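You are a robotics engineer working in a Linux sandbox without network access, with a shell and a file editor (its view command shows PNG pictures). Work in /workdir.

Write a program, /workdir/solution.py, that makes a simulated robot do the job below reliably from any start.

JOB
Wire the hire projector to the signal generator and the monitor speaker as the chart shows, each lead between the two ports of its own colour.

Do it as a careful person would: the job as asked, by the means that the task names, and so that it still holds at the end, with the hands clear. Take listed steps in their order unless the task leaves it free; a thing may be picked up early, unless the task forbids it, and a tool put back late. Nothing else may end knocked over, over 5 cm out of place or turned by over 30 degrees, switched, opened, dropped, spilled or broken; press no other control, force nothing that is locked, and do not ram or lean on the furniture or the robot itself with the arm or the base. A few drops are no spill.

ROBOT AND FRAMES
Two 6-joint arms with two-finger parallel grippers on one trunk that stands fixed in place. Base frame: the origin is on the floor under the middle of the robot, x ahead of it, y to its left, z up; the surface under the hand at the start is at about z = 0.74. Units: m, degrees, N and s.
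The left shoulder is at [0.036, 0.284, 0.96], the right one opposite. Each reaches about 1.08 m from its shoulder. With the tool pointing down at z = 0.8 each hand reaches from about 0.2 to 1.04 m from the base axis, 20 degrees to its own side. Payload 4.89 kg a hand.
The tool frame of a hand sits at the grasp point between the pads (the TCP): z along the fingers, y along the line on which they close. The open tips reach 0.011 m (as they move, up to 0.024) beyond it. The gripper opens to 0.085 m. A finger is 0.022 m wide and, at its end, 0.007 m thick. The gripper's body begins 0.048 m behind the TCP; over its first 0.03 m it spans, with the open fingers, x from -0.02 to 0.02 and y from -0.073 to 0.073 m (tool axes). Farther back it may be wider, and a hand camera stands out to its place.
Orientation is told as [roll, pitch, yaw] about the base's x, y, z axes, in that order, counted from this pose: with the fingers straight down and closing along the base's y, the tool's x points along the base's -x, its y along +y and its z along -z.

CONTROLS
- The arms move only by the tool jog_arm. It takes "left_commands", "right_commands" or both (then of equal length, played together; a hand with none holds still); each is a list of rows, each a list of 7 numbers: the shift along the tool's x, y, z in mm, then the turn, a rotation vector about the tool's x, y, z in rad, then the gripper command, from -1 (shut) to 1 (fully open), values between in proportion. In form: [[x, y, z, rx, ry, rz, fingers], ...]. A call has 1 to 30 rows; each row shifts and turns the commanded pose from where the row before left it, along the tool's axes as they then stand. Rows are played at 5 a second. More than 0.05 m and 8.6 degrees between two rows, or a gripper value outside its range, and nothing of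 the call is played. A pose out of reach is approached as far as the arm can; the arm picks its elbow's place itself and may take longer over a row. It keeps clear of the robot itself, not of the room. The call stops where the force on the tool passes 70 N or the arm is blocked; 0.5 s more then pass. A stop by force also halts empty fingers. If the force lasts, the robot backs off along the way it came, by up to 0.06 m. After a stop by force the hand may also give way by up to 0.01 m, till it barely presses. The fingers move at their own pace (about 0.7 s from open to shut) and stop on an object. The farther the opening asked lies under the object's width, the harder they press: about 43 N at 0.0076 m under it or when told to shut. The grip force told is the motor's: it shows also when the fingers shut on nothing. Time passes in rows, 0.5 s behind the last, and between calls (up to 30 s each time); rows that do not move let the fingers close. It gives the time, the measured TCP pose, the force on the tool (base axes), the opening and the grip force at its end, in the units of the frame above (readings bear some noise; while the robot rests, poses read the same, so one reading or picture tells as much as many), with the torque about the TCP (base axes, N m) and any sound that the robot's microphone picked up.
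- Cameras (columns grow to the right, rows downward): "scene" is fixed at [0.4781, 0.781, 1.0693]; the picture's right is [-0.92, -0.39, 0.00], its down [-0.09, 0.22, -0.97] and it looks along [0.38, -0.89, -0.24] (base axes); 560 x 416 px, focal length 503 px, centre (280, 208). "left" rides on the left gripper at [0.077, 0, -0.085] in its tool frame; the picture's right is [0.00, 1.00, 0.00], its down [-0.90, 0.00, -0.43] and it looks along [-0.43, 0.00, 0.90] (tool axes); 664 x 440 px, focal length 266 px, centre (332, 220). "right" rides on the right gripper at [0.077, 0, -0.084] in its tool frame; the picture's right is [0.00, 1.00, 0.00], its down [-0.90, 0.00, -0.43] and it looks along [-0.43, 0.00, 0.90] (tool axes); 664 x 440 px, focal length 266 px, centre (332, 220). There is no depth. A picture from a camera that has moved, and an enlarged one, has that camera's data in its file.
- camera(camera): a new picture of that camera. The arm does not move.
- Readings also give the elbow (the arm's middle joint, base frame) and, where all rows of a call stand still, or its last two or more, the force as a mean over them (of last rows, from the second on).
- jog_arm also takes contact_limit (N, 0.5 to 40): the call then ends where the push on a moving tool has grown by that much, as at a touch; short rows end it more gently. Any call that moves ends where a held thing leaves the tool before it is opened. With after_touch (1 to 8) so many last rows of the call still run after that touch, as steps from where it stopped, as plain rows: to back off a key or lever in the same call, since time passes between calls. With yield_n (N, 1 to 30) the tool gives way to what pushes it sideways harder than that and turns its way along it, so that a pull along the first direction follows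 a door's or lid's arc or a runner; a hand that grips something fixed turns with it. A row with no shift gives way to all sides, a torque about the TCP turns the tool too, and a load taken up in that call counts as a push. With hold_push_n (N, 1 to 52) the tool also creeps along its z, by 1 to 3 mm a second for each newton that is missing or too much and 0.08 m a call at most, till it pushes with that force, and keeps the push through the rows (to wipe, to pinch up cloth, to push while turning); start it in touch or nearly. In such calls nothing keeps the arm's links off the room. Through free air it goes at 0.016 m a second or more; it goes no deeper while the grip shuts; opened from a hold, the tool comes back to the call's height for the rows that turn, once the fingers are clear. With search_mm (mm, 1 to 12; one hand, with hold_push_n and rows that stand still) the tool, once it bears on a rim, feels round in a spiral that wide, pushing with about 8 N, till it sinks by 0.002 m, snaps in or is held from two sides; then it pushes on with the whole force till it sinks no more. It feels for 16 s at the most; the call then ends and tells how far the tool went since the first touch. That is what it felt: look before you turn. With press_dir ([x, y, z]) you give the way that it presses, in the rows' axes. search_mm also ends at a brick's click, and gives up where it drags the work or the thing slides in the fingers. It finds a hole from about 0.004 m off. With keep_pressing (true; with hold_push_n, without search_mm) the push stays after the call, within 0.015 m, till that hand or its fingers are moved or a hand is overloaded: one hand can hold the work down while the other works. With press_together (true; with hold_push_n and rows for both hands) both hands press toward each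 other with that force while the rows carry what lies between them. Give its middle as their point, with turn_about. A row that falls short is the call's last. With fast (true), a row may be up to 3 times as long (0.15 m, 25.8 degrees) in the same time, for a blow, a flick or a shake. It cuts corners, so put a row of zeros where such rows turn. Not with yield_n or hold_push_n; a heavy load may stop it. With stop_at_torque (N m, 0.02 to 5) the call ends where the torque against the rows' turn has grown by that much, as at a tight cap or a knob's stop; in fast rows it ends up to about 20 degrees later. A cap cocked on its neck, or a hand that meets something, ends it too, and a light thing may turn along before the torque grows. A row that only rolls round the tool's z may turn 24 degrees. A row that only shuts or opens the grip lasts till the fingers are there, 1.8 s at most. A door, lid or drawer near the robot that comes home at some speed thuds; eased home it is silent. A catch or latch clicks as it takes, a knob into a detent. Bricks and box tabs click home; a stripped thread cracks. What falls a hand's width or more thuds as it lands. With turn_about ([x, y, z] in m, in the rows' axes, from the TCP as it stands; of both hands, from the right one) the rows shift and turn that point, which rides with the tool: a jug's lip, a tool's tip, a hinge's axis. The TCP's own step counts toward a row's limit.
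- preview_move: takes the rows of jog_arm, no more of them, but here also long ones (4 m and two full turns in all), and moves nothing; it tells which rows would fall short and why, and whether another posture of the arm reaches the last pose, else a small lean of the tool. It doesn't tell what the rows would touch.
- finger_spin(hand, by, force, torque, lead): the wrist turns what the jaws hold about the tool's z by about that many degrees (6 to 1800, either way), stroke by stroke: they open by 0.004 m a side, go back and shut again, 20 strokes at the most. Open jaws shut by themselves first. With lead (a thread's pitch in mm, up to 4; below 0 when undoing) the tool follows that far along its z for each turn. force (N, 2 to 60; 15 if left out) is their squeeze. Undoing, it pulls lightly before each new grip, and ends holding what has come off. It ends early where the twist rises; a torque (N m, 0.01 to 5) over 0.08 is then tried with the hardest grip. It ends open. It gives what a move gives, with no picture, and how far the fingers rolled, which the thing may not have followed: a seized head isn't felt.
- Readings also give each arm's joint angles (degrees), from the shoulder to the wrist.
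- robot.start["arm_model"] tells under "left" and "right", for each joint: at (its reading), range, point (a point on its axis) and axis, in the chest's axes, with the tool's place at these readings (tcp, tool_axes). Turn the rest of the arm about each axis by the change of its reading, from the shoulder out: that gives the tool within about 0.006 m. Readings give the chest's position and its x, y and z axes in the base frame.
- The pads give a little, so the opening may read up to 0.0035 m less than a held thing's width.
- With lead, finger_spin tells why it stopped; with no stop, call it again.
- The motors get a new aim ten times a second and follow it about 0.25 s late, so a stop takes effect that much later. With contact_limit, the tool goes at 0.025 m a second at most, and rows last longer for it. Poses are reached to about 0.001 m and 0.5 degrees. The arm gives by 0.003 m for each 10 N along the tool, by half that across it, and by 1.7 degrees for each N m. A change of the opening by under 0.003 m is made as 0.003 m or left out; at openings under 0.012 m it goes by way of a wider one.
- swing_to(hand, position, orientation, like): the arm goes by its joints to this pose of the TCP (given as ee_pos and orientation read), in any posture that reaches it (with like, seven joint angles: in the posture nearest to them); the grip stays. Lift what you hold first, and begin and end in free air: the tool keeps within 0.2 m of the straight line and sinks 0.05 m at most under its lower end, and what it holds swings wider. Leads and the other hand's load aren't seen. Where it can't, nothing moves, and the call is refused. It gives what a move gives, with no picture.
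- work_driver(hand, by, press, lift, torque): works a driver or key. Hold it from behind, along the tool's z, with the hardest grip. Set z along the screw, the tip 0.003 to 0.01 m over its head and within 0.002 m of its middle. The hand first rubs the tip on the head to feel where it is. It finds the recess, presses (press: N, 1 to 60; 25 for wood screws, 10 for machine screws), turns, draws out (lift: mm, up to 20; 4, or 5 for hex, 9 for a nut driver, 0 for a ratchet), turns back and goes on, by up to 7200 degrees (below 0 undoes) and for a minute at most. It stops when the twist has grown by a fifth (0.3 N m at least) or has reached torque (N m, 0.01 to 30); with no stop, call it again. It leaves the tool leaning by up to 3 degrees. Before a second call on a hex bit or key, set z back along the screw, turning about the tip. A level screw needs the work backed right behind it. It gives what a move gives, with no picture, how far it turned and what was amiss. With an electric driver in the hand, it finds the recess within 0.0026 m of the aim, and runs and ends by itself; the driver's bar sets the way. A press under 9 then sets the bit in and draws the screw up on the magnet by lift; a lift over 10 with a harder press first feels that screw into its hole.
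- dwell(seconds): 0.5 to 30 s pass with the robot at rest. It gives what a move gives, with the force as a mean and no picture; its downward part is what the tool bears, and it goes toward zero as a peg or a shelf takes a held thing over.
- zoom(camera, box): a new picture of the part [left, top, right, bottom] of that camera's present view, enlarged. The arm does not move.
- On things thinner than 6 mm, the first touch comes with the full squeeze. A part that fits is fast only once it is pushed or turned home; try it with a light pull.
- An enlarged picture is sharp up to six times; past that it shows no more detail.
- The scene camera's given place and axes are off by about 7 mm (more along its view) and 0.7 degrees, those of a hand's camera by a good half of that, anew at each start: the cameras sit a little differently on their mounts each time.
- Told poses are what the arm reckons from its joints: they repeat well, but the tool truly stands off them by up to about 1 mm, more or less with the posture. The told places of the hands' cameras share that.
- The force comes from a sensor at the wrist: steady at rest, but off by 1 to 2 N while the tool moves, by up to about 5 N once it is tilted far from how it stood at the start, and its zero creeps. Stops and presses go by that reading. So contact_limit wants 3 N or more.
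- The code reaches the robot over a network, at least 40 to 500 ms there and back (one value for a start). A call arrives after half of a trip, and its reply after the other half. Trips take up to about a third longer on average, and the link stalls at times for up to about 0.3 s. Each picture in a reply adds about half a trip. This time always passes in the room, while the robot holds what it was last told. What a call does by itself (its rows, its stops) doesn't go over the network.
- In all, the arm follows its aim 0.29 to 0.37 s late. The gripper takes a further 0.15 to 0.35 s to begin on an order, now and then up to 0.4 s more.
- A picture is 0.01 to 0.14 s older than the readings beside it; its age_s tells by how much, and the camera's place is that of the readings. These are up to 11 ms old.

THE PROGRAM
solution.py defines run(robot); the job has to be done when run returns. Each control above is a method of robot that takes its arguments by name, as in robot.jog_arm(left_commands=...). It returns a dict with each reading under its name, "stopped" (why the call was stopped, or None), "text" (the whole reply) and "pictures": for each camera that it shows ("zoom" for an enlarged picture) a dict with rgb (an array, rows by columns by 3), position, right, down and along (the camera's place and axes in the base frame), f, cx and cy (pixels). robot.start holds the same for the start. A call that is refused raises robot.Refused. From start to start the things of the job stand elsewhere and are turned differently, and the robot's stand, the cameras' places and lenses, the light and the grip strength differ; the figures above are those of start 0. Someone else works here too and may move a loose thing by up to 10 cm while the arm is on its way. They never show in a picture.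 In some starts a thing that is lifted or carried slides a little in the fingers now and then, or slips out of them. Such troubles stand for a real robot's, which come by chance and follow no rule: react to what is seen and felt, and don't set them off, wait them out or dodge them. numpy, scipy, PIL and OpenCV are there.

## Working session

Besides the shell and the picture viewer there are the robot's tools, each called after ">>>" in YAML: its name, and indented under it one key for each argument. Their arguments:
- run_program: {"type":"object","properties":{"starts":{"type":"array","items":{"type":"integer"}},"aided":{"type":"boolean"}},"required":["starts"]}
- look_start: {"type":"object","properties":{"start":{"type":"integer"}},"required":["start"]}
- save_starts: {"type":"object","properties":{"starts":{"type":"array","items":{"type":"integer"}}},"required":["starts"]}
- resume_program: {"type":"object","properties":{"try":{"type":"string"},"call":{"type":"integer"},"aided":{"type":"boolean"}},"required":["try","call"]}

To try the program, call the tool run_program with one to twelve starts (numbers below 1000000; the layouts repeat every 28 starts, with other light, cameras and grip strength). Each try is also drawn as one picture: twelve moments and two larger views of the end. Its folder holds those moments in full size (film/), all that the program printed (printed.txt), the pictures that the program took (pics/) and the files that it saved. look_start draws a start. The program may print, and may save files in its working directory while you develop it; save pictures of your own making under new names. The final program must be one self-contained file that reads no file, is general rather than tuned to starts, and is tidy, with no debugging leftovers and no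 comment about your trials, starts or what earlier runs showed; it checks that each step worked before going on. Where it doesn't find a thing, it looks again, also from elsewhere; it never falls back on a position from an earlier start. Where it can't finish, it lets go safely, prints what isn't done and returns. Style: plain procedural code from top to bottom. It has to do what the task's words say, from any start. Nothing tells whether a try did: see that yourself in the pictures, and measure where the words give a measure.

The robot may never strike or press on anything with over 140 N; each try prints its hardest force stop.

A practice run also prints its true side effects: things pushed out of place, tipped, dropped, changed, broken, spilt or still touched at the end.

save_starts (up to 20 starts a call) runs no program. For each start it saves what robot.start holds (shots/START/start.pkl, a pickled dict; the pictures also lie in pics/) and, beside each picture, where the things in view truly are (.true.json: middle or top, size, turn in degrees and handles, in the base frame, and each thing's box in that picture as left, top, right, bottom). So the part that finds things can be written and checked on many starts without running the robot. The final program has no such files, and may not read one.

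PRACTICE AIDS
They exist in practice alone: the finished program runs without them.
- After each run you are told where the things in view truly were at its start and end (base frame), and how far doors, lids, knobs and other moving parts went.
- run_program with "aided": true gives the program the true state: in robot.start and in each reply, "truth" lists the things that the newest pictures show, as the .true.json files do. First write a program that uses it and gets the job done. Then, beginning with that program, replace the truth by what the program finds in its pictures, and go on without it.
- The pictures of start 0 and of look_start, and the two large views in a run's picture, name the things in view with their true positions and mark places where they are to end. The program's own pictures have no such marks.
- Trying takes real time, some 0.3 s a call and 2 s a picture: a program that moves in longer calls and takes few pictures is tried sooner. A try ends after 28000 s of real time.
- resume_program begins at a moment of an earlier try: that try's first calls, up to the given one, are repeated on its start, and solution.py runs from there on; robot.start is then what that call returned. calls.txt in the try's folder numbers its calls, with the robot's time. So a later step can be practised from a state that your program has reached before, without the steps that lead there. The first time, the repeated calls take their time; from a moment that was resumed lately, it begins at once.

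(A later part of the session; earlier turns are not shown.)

```bash
cd /workdir && cat src/70_handle.py
```

```text
# ---------------------------------------------------------------- handling a lead

def check_held(hold):
    gap = reading(hold['hand'], 'finger_gap')
    if not hold['width'] - 0.0032 < gap < hold['width'] + 0.0032:
        raise Trouble('the fingers stand %.1f mm apart on the %s lead' % (1000 * gap, hold['colour']))


def plug_shift(robot, hold):
    """From close above, how far a plug lies off the place where it was seen."""
    hand, colour = hold['hand'], hold['colour']
    table = table_map(hand, look(robot, hand, np.r_[hold['plug'][:2], TABLE_Z], 2))
    shifts = product((-0.004, 0, 0.004), (-0.004, 0, 0.004), [0])
    score, plug = fit_plug(table, colour, [hold['plug'] + shift for shift in shifts])
    debug('   hover', float(score), seen_from(hold['plug'], plug) * 1000, float(np.degrees(plug[2] - hold['plug'][2])))
    if score < 0.4 or np.linalg.norm((plug - hold['plug']) / [0.008, 0.008, 0.3]) > 1:
        raise Trouble('the %s plug is no longer where it was seen' % colour)
    return (plug - hold['plug'])[:2]


def cable_shift(robot, hold):
    """From close above, how far a cable lies aside; one that stands off the table is seen amiss from afar."""
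    hand, colour = hold['hand'], hold['colour']
    table = table_map(hand, look(robot, hand, np.r_[hold['place'][:2], TABLE_Z], 2))
    across = span(-0.018, 0.018)
    shows = patch(table, blur(table['layers'][colour], 1.5), hold['place'], span(-0.005, 0.005), across).mean(0)
    best = np.argmax(shows - 15 * np.abs(across))
    debug('   cable', float(shows[best]), float(across[best] * 1000))
    return across[best] * heading(hold['place'][2] + np.pi / 2)[:2]


def take(robot, hold):
    """Grip a lead at the chosen place, with the fingertips just above the table."""
    hand, colour = hold['hand'], hold['colour']
    position, axes = grip_pose(hold['place'], hold['tilt'])
    position[2] += hold['raised']
    state[hand]['opening'] = hold['width'] + 0.011
    come_over(robot, hand, position + 0.07 * UP, axes)
    position[:2] += plug_shift(robot, hold) if hold['width'] > CABLE_WIDTH else cable_shift(robot, hold)
    move(robot, hand, position + 0.014 * UP, axes)
    move(robot, hand, position - (0.004 - hold['raised']) * UP, axes, step=0.002, contact_limit=3)
    debug('   touch', (pose(hand)[0] - position) * 1000)
    if pose(hand)[0][2] > position[2] + 0.0028:
        raise Trouble('the fingers came down on something beside the %s lead' % colour)
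    move(robot, hand, pose(hand)[0] + 0.0008 * UP)
    set_opening(robot, hand, 0)
    hold['height'] = pose(hand)[0][2]
    debug('   shut', float(reading(hand, 'finger_gap')) * 1000, float(reading(hand, 'gripper_force')), float(hold['height'] * 1000))
    check_held(hold)


def carry(robot, hold, path, limit):
    """Take a held lead along a path, slowly, and stop if it catches or the hand meets something."""
    stopped = travel(robot, hold['hand'], path, step=0.025, contact_limit=limit)
    if stopped:
        raise Trouble('carrying the %s lead ended early: %s' % (hold['colour'], stopped))
    check_held(hold)


def let_go(robot, hand):
    """Open the fingers and draw them away along their length. A springy cable would wedge in a narrow opening."""
    gap = float(reading(hand, 'finger_gap'))
    set_opening(robot, hand, min(gap + (0.008 if gap > CABLE_WIDTH else 0.022), OPEN))
    position, axes = pose(hand)
    move(robot, hand, position - 0.06 * axes[:, 2])


def way_out(hand, height):
    """The start of a path that lifts a held lead to a height and takes it back from the cases."""
    position, axes = pose(hand)
    clear = state['panels']['projector'][0] - 0.065 - 0.035 * abs(axes[0, 1])
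    return [(position + 0.02 * UP, axes), (np.r_[min(position[0], clear), position[1], height], axes)]


def lay_down(robot, hold, spot):
    """Draw a held lead out from under others, carry it to a spot and lay it there."""
    hand = hold['hand']
    position, axes = pose(hand)
    by_cable = hold['width'] == CABLE_WIDTH
    draw = (-1 if hold['backward'] else 1) * (by_cable and hold['behind'] < STIFF_LENGTH)
    if draw:
        position = position - draw * 0.05 * heading(hold['place'][2]) + 0.003 * UP
        carry(robot, hold, [(position, axes)], 5)
    place = laying_place(hold, spot)
    goal, goal_axes = grip_pose(place, hold['tilt'])
    goal[2] = hold['height'] + 0.001 - hold['raised'] / 2
    lift = 0.07 if is_enclosed(position) else 0.035
    path = [(goal + draw * 0.03 * heading(place[2]) + lift * UP, goal_axes), (goal + 0.008 * UP, goal_axes)]
    carry(robot, hold, way_out(hand, goal[2] + lift) + path, 5 if by_cable else 7)
    move(robot, hand, goal, step=0.002, contact_limit=3)
    let_go(robot, hand)


def give_up(robot, hand):
    """Lay down whatever the hand still holds, clear of the panels, and lift the hand."""
    position, axes = pose(hand)
    if state[hand]['opening'] == 0 and reading(hand, 'finger_gap') > 0.001 and position[2] > TABLE_Z + 0.035:
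        front = state['panels']['projector'][0]
        back = np.array([min(position[0], front - 0.06), position[1], position[2]])
        clear = np.array([front - 0.21, position[1], TABLE_Z + 0.095])
        path = [(back, axes), (np.r_[back[:2], clear[2]], axes), (clear, axes)]
        travel(robot, hand, path, step=0.02, contact_limit=8)
        move(robot, hand, np.r_[pose(hand)[0][:2], TABLE_Z + 0.027], step=0.004, contact_limit=3)
    if position[2] < TABLE_Z + 0.11:
        let_go(robot, hand)


# ---------------------------------------------------------------- plugging in

def seat_pose(device, colour, grip_height=TABLE_Z + 0.0265):
    """The tool's pose with the held plug home in its port."""
    middle, inward = port(device, colour)
    position = middle - inward * (PLUG_HALF_LENGTH + grip_back(TILT[device]))
    position[2] = grip_height + PORT_HEIGHT - PLUG_RADIUS + 0.0001
    return position, tool_axes(state['panels'][device][2], TILT[device])


def bring_to_port(robot, hold, device):
    """Carry a held plug before its port, sight the port between the fingers and line up with it."""
    hand, colour = hold['hand'], hold['colour']
    home, axes = seat_pose(device, colour, hold['height'])
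    middle, inward = port(device, colour)
    before = home - 0.04 * inward
    carry(robot, hold, way_out(hand, home[2] + 0.028) + [(before + 0.028 * UP, axes), (before, axes)], 8)
    for aside in (0.003, -0.003, 0):
        view = look(robot, hand, middle, 3)
        hole = find_hole(view, middle, inward, colour, 0.013)
        if hole is not None:
            break
        carry(robot, hold, [(before + aside * np.cross(UP, inward), axes)], 8)
    else:
        raise Trouble('the %s port of the %s does not show where it was' % (colour, device))
    shift = on_plane(view, project(view, hole), middle, UP) - middle
    debug('   hole', shift * 1000, 'aim', state[hand]['aim'] * 1000)
    state['panels'][device][:2] += shift[:2]
    home += shift + state[hand]['aim'] * np.cross(UP, inward)
    return home, axes


def is_caught(robot, hand, inward):
    """Whether the held plug's pin sits in a hole, so that it can't go sideways."""
    position = pose(hand)[0]
    caught = move(robot, hand, position + 0.005 * np.cross(UP, inward), step=0.001, contact_limit=4)
    debug('   probe', bool(caught), (pose(hand)[0] - position) * 1000)
    move(robot, hand, position)
    return bool(caught)


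def feel_for_hole(robot, hold, inward, idle, width):
    """Feel round on the panel with the pin; then take the load off and stand the tool as it was."""
    hand = hold['hand']
    position, axes = pose(hand)
    tip = (inward * (hold['behind'] + PLUG_HALF_LENGTH + PIN_LENGTH[hold['colour']]) - PIN_DROP * UP) @ axes
    play(robot, hand, [np.zeros(6)] * 2, hold_push_n=8, search_mm=width, press_dir=list(map(float, inward @ axes)))
    debug('   search', (pose(hand)[0] + pose(hand)[1] @ tip - position - axes @ tip) * 1000, reading(hand, 'force') - idle, reading(hand, 'orientation'), state['sounds'])
    nudge(robot, hand, GIVE * (reading(hand, 'force') - idle))
    position, now_axes = pose(hand)
    move(robot, hand, position + (now_axes - axes) @ tip, axes)


def push_home(robot, hand, inward, idle, limit):
    """Push in short steps, giving way to the sides and rocking a plug that sticks, until it has snapped home.

    Fingers that ride up have lost their hold on the plug, so that ends the push too. Give the last force.
    """
    across = np.cross(UP, inward)
    rocking = [0.0015 * step for side in (across, UP) for step in (side, 0 * side, -2 * side, 0 * side, side)]
    trace = []
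    origin = pose(hand)[0]
    for _ in range(16):
        load = reading(hand, 'force') - idle
        push, snapped = -load @ inward, 'snap' in state['sounds']
        trace.append('%.1f^%.1f:%.0f,%.0f,%.0f%s' % ((pose(hand)[0] - origin) @ inward * 1000, (pose(hand)[0] - origin)[2] * 1000, push, load[1], load[2], '*' * snapped))
        if push > limit or pose(hand)[0][2] > origin[2] + 0.00005 * limit:
            break
        step = 0.002 * inward + 0.7 * GIVE * (load + push * inward)
        if nudge(robot, hand, step, *(rocking if push > GRIP_PUSH + 3 and not snapped else [])) or snapped:
            break
    debug('   push', ' '.join(trace), reading(hand, 'force') - idle)
    nudge(robot, hand, 0.9 * GIVE * (reading(hand, 'force') - idle))
    return push


def insert(robot, hold, home, axes, inward):
    """Get a held plug's pin into the hole and push it as far as the grip allows; give the force without a load."""
    hand, colour = hold['hand'], hold['colour']
    for _ in range(2):
        move(robot, hand, home - (PIN_LENGTH[colour] + 0.006) * inward, axes)
    idle = reading(hand, 'force')
    move(robot, hand, home + 0.005 * inward, step=0.002, contact_limit=4)
    debug('   met', (pose(hand)[0] - home) * 1000, reading(hand, 'force') - idle)
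    for width in (0, 5, 9, 9):
        if width:
            feel_for_hole(robot, hold, inward, idle, width)
            check_held(hold)
        if is_caught(robot, hand, inward):
            push_home(robot, hand, inward, idle, GRIP_PUSH)
            if 'snap' in state['sounds']:
                return idle
            nudge(robot, hand, -0.002 * inward)
            if is_caught(robot, hand, inward):
                return idle
    raise Trouble('the %s plug does not find its hole' % colour)


def push_from_behind(robot, hold, home, axes, inward, idle):
    """Push a plug that sits in its port by its shoulders, harder than the grip could; tell whether it bore it all."""
    hand = hold['hand']
    state['stiff'].add(hold['colour'])
    behind = home - 0.0015 * UP - 0.044 * inward
    for _ in range(3):
        set_opening(robot, hand, hold['width'] + 0.008)
        for _ in range(2):
            move(robot, hand, behind, axes)
        set_opening(robot, hand, 0.006 + 0.18 * hold['width'])
        met = move(robot, hand, pose(hand)[0] + 0.034 * inward, step=0.002, contact_limit=5)
        debug('   behind', (pose(hand)[0] - home) * 1000, float(reading(hand, 'finger_gap')) * 1000)
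        if not met:
            raise Trouble('the %s plug was not felt in its port' % hold['colour'])
        push = push_home(robot, hand, inward, idle, SHOULDER_PUSH)
        nudge(robot, hand, -0.004 * inward)
        if 'snap' in state['sounds'] or push > SHOULDER_PUSH:
            break
    return push > SHOULDER_PUSH


def is_fast(robot, hold, home, axes, inward):
    """From behind a plug in its port, grip it again and try it with a pull, which draws it out if it isn't home."""
    hand = hold['hand']
    grip = home + ((pose(hand)[0] - home) @ inward + 0.026) * inward
    set_opening(robot, hand, hold['width'] + 0.008)
    move(robot, hand, grip, axes, step=0.004, contact_limit=8)
    set_opening(robot, hand, 0)
    check_held(hold)
    fast = move(robot, hand, grip - 0.014 * inward, step=0.002, contact_limit=10)
    debug('   pull', bool(fast), (grip - home) * 1000, (pose(hand)[0] - home) * 1000, reading(hand, 'force'))
    if fast:
        move(robot, hand, grip)
    return bool(fast)


def plug_in(robot, hold, device):
    """Bring a held plug to its port and push it until it snaps home."""
    hand, colour = hold['hand'], hold['colour']
    home, axes = bring_to_port(robot, hold, device)
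    inward = port(device, colour)[1]
    across = np.cross(UP, inward)
    state['sounds'].discard('snap')
    for _ in range(3):
        idle = insert(robot, hold, home, axes, inward)
        debug('   home', colour, device, hand, state['sounds'], (pose(hand)[0] - home) * 1000, reading(hand, 'orientation'))
        aside = (pose(hand)[0] - home) @ across
        state[hand]['aim'] += 0.6 * np.clip(aside, -0.0015, 0.0015)
        home = home + aside * across
        at_its_stop = 'snap' not in state['sounds'] and push_from_behind(robot, hold, home, axes, inward, idle)
        if 'snap' in state['sounds'] or (is_fast(robot, hold, home, axes, inward) and at_its_stop):
            state['seated'].add((device, colour))
            state['pressed'].add((device, colour))
            let_go(robot, hand)
            return
    raise Trouble('the %s plug does not snap into the %s' % (colour, device))


def press_again(robot, device, colour):
    """Push a seated plug home once more, since a tug on its cable can free it without a sound."""
    state['pressed'].add((device, colour))
    home, axes = seat_pose(device, colour)
    inward = port(device, colour)[1]
    hand = max(SIDE, key=lambda h: spare_reach(h, home, axes))
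    hold = {'hand': hand, 'colour': colour, 'width': PLUG_WIDTH[colour]}
    state[hand]['opening'] = hold['width'] + 0.009
    come_over(robot, hand, home + 0.04 * UP - 0.012 * inward, axes)
    idle = reading(hand, 'force')
    if move(robot, hand, home - 0.002 * inward, step=0.004, contact_limit=4):
        raise Trouble('the fingers came down on something beside the %s plug in the %s' % (colour, device))
    set_opening(robot, hand, 0)
    debug('again', device, colour, hand, float(reading(hand, 'finger_gap')) * 1000, reading(hand, 'force') - idle)
    check_held(hold)
    state['sounds'].discard('snap')
    push_home(robot, hand, inward, idle, GRIP_PUSH)
    if 'snap' not in state['sounds'] and colour in state['stiff']:
        position = pose(hand)[0]
        push_from_behind(robot, hold, position + ((home - position) @ inward) * inward, axes, inward, idle)
    debug('   RESEATED' if 'snap' in state['sounds'] else '   was home', state['sounds'])
    let_go(robot, hand)
```

```bash
cd /workdir && cat src/80_main.py; cat src/dbg.py src/dbg_end.py; cat mk.py; cat st.sh; cat resume2.py; cat body1.py
```

```text
# ---------------------------------------------------------------- the job

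def may_be_hidden(table, colour, plug):
    """Whether a plug could still lie where it was last seen, though this map doesn't show all of it."""
    possible = table['layers'][colour] + 1 - table['seen']
    return (patch(table, table['seen'], plug, span(-0.04, 0.03), span(-0.015, 0.015)).min() < 0.5
            and patch(table, possible, plug, span(-0.012, 0.012), span(-0.005, 0.005), 1.0).mean() > 0.2)


def look_for_plugs(robot, hand, spot):
    """Map the table around a spot and bring the lists of loose plugs up to date with it."""
    table = look_down(robot, hand, spot)
    for colour in filter(open_ends, LEADS):
        found = find_plugs(table, colour)
        unseen = [(score, plug) for score, plug in state['loose'][colour] if may_be_hidden(table, colour, plug)
                  and all(np.linalg.norm(seen_from(other, plug)) > 0.03 for _, other in found)]
        state['loose'][colour] = sorted(found + unseen, key=lambda pair: -pair[0])
    return table


def scan(robot, colours):
    """Look over the table, and then farther around, until the loose plugs of some leads have all been seen."""
    corner = port('generator', 'green')[0][:2]
    usual = [(-0.08, -0.72), (-0.08, -0.48), (-0.08, -0.24), (-0.08, 0.0)]
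    wider = [(-0.17, 0.12), (-0.17, -0.12), (-0.17, -0.36), (-0.17, -0.6), (-0.17, -0.84), (-0.05, -0.9), (0.06, -0.78),
             (-0.05, -0.6), (-0.05, -0.36), (-0.05, -0.12), (-0.05, 0.18), (0.06, 0.16)]
    for number, offset in enumerate(usual + wider):
        least = 0.6 if number < len(usual) else 0.5
        counts = {colour: sum(score > least for score, _ in state['loose'][colour]) for colour in colours}
        if all(count >= len(open_ends(colour)) for colour, count in counts.items()):
            break
        look_for_plugs(robot, nearer_hand(corner + offset), corner + offset)
    state['sought'].update(colours)
    state['lost'] = {colour for colour in state['lost'].union(colours)
                     if len(loose_plugs(colour)) < len(open_ends(colour))}
    debug('scan', number, colours, {c: [np.r_[s, p].round(2).tolist() for s, p in state['loose'][c]] for c in colours})


def inspect(robot):
    """Find each device again, look down on it and keep as seated only the plugs that stand in their ports."""
    for device, ports in PANELS.items():
        front = follow_panel(robot, device)
        colours = [colour for colour in ports if (device, colour) in state['seated']]
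        if not colours:
            continue
        spot = np.mean([port(device, colour)[0] for colour in ports], axis=0) - [0.04, 0, 0]
        state['seated'] -= {(device, colour) for colour in colours}
        table = look_down(robot, nearer_hand(spot), spot)
        for colour in colours:
            middle, inward = port(device, colour)
            pixel = project(table['view'], middle - 0.02 * inward)
            body = on_plane(table['view'], pixel, UP * (TABLE_Z + PLUG_RADIUS), UP)
            place = np.r_[body[:2], state['panels'][device][2]]
            shows = patch(table, table['layers'][colour], place, span(-0.005, 0.005), span(-0.004, 0.004)).mean()
            debug('inspect', device, colour, float(shows), (patch(table, table['layers'][colour], place, span(-0.03, 0.03)[::2], span(-0.006, 0.006)).mean(1) * 9.9).astype(int))
            if shows > 0.7 or (shows > 0.15 and find_hole(front, middle, inward, colour, 0.012) is None):
                state['seated'].add((device, colour))
    state['sounds'].clear()


def loose_plugs(colour):
    """The plugs of a lead that are not in yet, from left to right."""
    plugs = [plug for _, plug in state['loose'][colour][:len(open_ends(colour))]]
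    left = np.cross(UP, sum((heading(plug[2]) for plug in plugs), heading(0)))
    return sorted(plugs, key=lambda plug: -ahead(plug, -0.025)[:2] @ left[:2])


def upper_end(robot, colour):
    """Of a loose lead that lies crossed over itself, which end is on top: 0 the left, 1 the right; or None."""
    plugs = loose_plugs(colour)
    if (len(plugs) < 2 or np.linalg.norm((plugs[0] - plugs[1])[:2]) > 0.12
            or seen_from(plugs[0], ahead(plugs[1], -0.14))[1] < 0):
        return None
    spot = np.mean([ahead(plug, -0.02)[:2] for plug in plugs], axis=0)
    tables = [look_down(robot, nearer_hand(spot), spot, 1.7, aside) for aside in (-0.09, 0.09)]
    cables = [trace_cable(tables[0], colour, plug) for plug in plugs]
    meetings = [(np.linalg.norm((first - second)[:2]), i, j)
                for (i, first), (j, second) in product(*[enumerate(cable[:-7]) for cable in cables])
                if np.cos(first[2] - second[2]) > -0.5]
    gap, *numbers = min(meetings, default=[1])
    if gap > CABLE_WIDTH:
        return None
    left, right = [np.median([cable_height(tables, colour, place) for place in cable[number + 3:number + 8]])
                   for cable, number in zip(cables, numbers)]
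    debug('CROSSED', colour, numbers, float(left * 1000), float(right * 1000))
    return int(right > left) if abs(right - left) > CABLE_WIDTH / 2 else None


def lies_under(colour, plug):
    return max(depth_under(colour, ahead(plug, distance)) for distance in (-0.015, 0.025)) > 0


def plan(colour, making_way_for, upper):
    """The moves open to a lead, the best first: which plug, with which hands, and into its port or else to a spot.

    The upper end of a crossed lead goes back over the other first, since a loop would twist the cable.
    """
    ends, plugs = open_ends(colour), loose_plugs(colour)
    if len(plugs) < len(ends):
        return []
    if len(ends) == 2:
        partners = [ahead(plug, -0.025) for plug in plugs[::-1]]
    else:
        middle, inward = port(next(device for device in LEADS[colour] if device not in ends), colour)
        partners = [middle - 0.04 * inward]
    moves = list(zip(plugs, ends, partners, (False, False)))
    if upper is not None:
        moves.append((plugs[upper], ends[1 - upper], partners[upper], True))
    steps = []
    for plug, device, partner, uncrosses in moves:
        middle, inward = port(device, colour)
        side = 1 if device == LEADS[colour][0] else -1
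        hands = [hand for hand in sorted(SIDE, key=lambda h: -SIDE[h] * (plug[1] + middle[1]))
                 if spare_reach(hand, *seat_pose(device, colour)) > 0.015
                 and spare_reach(hand, *grip_pose(plug, TILT[device])) > 0.012]
        if len(ends) == 2:
            spread = side * (middle[1] - partner[1]) > (0.1 if partner[0] > middle[0] - 0.2 else -0.015)
            trails_partner = np.linalg.norm((middle - 0.04 * inward - partner)[:2]) > EASY_SPAN
            turned_away = side * np.sin(plug[2]) < -0.8
            direct = hands and spread and (turned_away or not trails_partner)
        else:
            direct = hands and not making_way_for
        apart = side * ((plug if direct or making_way_for else middle)[1] - partner[1])
        wish = np.array([middle[0] - 0.205, partner[1] + side * np.clip(apart, 0.07 if len(ends) == 2 else 0.11, 0.21)])
        if plug[0] > middle[0]:
            wish[1] = plug[1] + np.copysign(0.02, plug[1] - middle[1])
        if not making_way_for or lies_under(making_way_for, plug):
            rank = not uncrosses, not direct, state['laid'].get(colour) == device, side * (plug[1] - middle[1])
            steps.append({'plug': plug, 'device': device, 'direct': direct, 'wish': wish, 'partner': partner,
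                          'hands': hands if direct else sorted(SIDE, key=lambda h: -SIDE[h] * (plug[1] + wish[1])),
                          'rank': rank})
    return sorted(steps, key=lambda step: step['rank'])


def find_step(robot, colour, making_way_for, upper, choice):
    """Look at the plug that is to be moved next; give the move and the way to hold the plug, or None."""
    table = looked = None
    for looks in range(5):
        if len(loose_plugs(colour)) < len(open_ends(colour)) and colour not in state['sought']:
            scan(robot, [colour])
            looked = None
        steps = plan(colour, making_way_for, upper)
        if choice >= len(steps) or looks == 4:
            return None
        step = steps[choice]
        if looked is not None and np.linalg.norm(looked - step['plug'][:2]) < 0.04:
            break
        looked = step['plug'][:2]
        table = look_for_plugs(robot, step['hands'][0], looked)
    wanted = colour, step['plug'], step['hands'], TILT[step['device']]
    hold = find_hold(table, *wanted) or find_hold(look_down(robot, step['hands'][0], looked - [0.15, 0], 1.4), *wanted)
    debug('step', colour, making_way_for, choice, (step['plug'], step['device'], bool(step['direct'])), hold and (hold['hand'], hold['width'], hold['behind'], hold['backward'], hold['raised']))
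    return hold and (step, hold)


def advance(robot, colour, making_way_for=None):
    """Make one move with a lead, on its own way or out of another's; tell whether there was one to make."""
    upper = None if making_way_for else upper_end(robot, colour)
    for choice in range(3):
        found = find_step(robot, colour, making_way_for, upper, choice)
        if found:
            break
    else:
        return False
    step, hold = found
    state['moves'][colour] += 1
    state['misses'][colour] += 1
    state['sought'] = set(state['lost'])
    state['pressed'].clear()
    state['loose'][colour] = [pair for pair in state['loose'][colour] if pair[1] is not step['plug']]
    firm = hold['width'] > CABLE_WIDTH and not hold['backward'] and not hold['raised']
    if step['direct'] and firm:
        take(robot, hold)
        plug_in(robot, hold, step['device'])
    else:
        table = look_down(robot, hold['hand'], step['wish'] + [0.02, 0], 1.6)
        spot = free_spot(table, hold, step['wish'], step['partner'])
        take(robot, hold)
        lay_down(robot, hold, spot)
        state['laid'][colour] = step['device'] if firm else None
        state['loose'][colour].insert(0, (0.6, spot))
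        look_for_plugs(robot, hold['hand'], spot[:2] + [0.04, 0])
    state['misses'][colour] = 0
    if 'pop' in state['sounds']:
        raise Trouble('a plug was heard to pop out')
    return True


def waiting():
    return [colour for colour in LEADS if open_ends(colour) and state['moves'][colour] < 12]


def make_move(robot):
    """Move on with the first lead that allows it, after getting other plugs out from under its bow."""
    for colour in waiting():
        later = waiting()[waiting().index(colour) + 1:]
        if any(advance(robot, other, colour) for other in later) or advance(robot, colour):
            return True
    return False


def progress():
    return sum(state['moves'].values()), len(state['pressed'])


def wire_up(robot):
    """Work through the leads and press all plugs again; look over everything whenever that ends, well or not."""
    idle_rounds = 0
    while (waiting() or state['seated'] - state['pressed']) and idle_rounds < 2:
        before = progress()
        try:
            state['loose'] = {colour: [] for colour in LEADS}
            scan(robot, waiting())
            while make_move(robot):
                pass
            for device, colour in sorted(state['seated'] - state['pressed'], key=lambda end: port(*end)[0][1]):
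                press_again(robot, device, colour)
        except Trouble as trouble:
            debug('TROUBLE', trouble)
            print('Looking again, because', trouble)
            for hand in SIDE:
                give_up(robot, hand)
        inspect(robot)
        idle_rounds = 0 if progress() > before else idle_rounds + 1


def run(robot):
    prepare(robot)
    try:
        for hand, other in (('left', 'right'), ('right', 'left')):
            park(robot, other)
            survey(robot, hand)
        wire_up(robot)
    except (Trouble, robot.Refused) as trouble:
        print('Stopping, because', trouble)
    for hand in SIDE:
        try:
            give_up(robot, hand)
            park(robot, hand)
        except (Trouble, robot.Refused) as trouble:
            print('The %s hand is not parked, because %s' % (hand, trouble))
    missing = ['%s lead to the %s' % (colour, device) for colour in LEADS for device in open_ends(colour)]
    print('Not done: ' + ', '.join(missing) if missing else 'All six leads are plugged in at both ends.')
np.set_printoptions(precision=4, suppress=True, linewidth=200, legacy='1.25')
LOG = []
PICS = [0]


def debug(*words):
    text = ' '.join('%.4g' % w if isinstance(w, float) else str(w) for w in words)
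    LOG.append('[%.0f p%d] %s' % (state['reply']['time_s'], PICS[0], text))
    open('log.txt', 'a').write(LOG[-1] + '\n')


def say(tag, hand):
    r = state['reply']
    extra = [l[:110] for l in r['text'].split('\n') if not l.startswith(('left', 'right', 'chest', 'time_s'))]
    debug(tag, r[hand + '_ee_pos'], r[hand + '_orientation'], 'F', r[hand + '_force'], 'gap', r[hand + '_finger_gap'], extra or '')




class Watched:
    def __init__(self, robot):
        self.robot, self.start, self.Refused = robot, robot.start, robot.Refused
    def __getattr__(self, name):
        def call(**kw):
            reply = getattr(self.robot, name)(**kw)
            if name in ('zoom', 'camera'):
                PICS[0] += 1
            if reply.get('stopped') and 'as was asked' not in reply['stopped'] and 'it sank' not in reply['stopped']:
                debug('STOP', reply['stopped'][:140])
            if 'heard' in reply.get('text', '') and (name != 'jog_arm' or 'snap' not in reply['text']):
                debug('HEARD', name, re.findall('heard.*', reply['text']))
            if 'short by' in reply.get('text', ''):
                debug('REACH', re.findall('.*short by.*', reply['text']))
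            if reply.get('time_s', 0) > 2400:
                raise SystemExit('too long')
            return reply
        return call


_run = run
def run(robot):
    _run(Watched(robot))
import glob, re, sys
final = sys.argv[1:] == ['final']
files = sorted(glob.glob('src/[1-9]0_*.py'))
if not final: files = files[:1] + ['src/dbg.py'] + files[1:] + ['src/dbg_end.py']
text = '\n\n\n'.join(open(f).read().strip('\n') for f in files) + '\n'
if final: text = ''.join(l for l in text.splitlines(True) if not re.match(r'\s*(debug\(|trace = |trace\.append)', l))
open('solution.py', 'w').write(text)
sh lg.sh runs/$1 200 | grep -v -e inspect -e ' probe' -e ' met ' -e ' hole ' | grep -v 'push.*\*' | grep -v "home.*snap" | grep -v 'follow.* 1.0 ' | sed 's/(//g;s/)//g;s/None//;s/False/F/g;s/True/T/g' | cut -c1-${2:-130}
"""resume2.py bodyfile : a practice-only solution.py that goes on from the middle of an earlier try."""
import sys, pickle, subprocess
subprocess.run('sh build.sh', shell=True, check=True)
model = pickle.load(open('shots/0/start.pkl', 'rb'))['arm_model']
open('solution.py', 'a').write('''
def run(robot):
    robot = Watched(robot)
    reply = robot.jog_arm(left_commands=[[0, 0, 0, 0, 0, 0, 2 * 0.023 / OPEN - 1]], right_commands=[[0, 0, 0, 0, 0, 0, 2 * 0.023 / OPEN - 1]])
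    state.update(reply=reply, arm_model=%r, sounds=set(), left={'opening': 0.023}, right={'opening': 0.023})
    for h in SIDE:
        go(robot, h, np.array([0.61, SIDE[h] * 0.3, 1.07]), tool_axes(0, 0))
    robot.start = dict(state['reply'], arm_model=state['arm_model'], pictures={h: robot.camera(camera=h)['pictures'][h] for h in SIDE})
    prepare(robot)
''' % model + ''.join('    ' + l for l in open(sys.argv[1])))
for hand, other in (('left', 'right'), ('right', 'left')):
    park(robot, other)
    survey(robot, hand)
state['seated'] = {('projector', 'green'), ('projector', 'black')}
try:
    scan(robot, waiting())
    for k in range(7):
        make_move(robot)
except Trouble as t:
    debug('TROUBLE', t)
    for h in SIDE: give_up(robot, h)
look_down(robot, 'left', np.array([0.74, 0.2]), 1.4)
```

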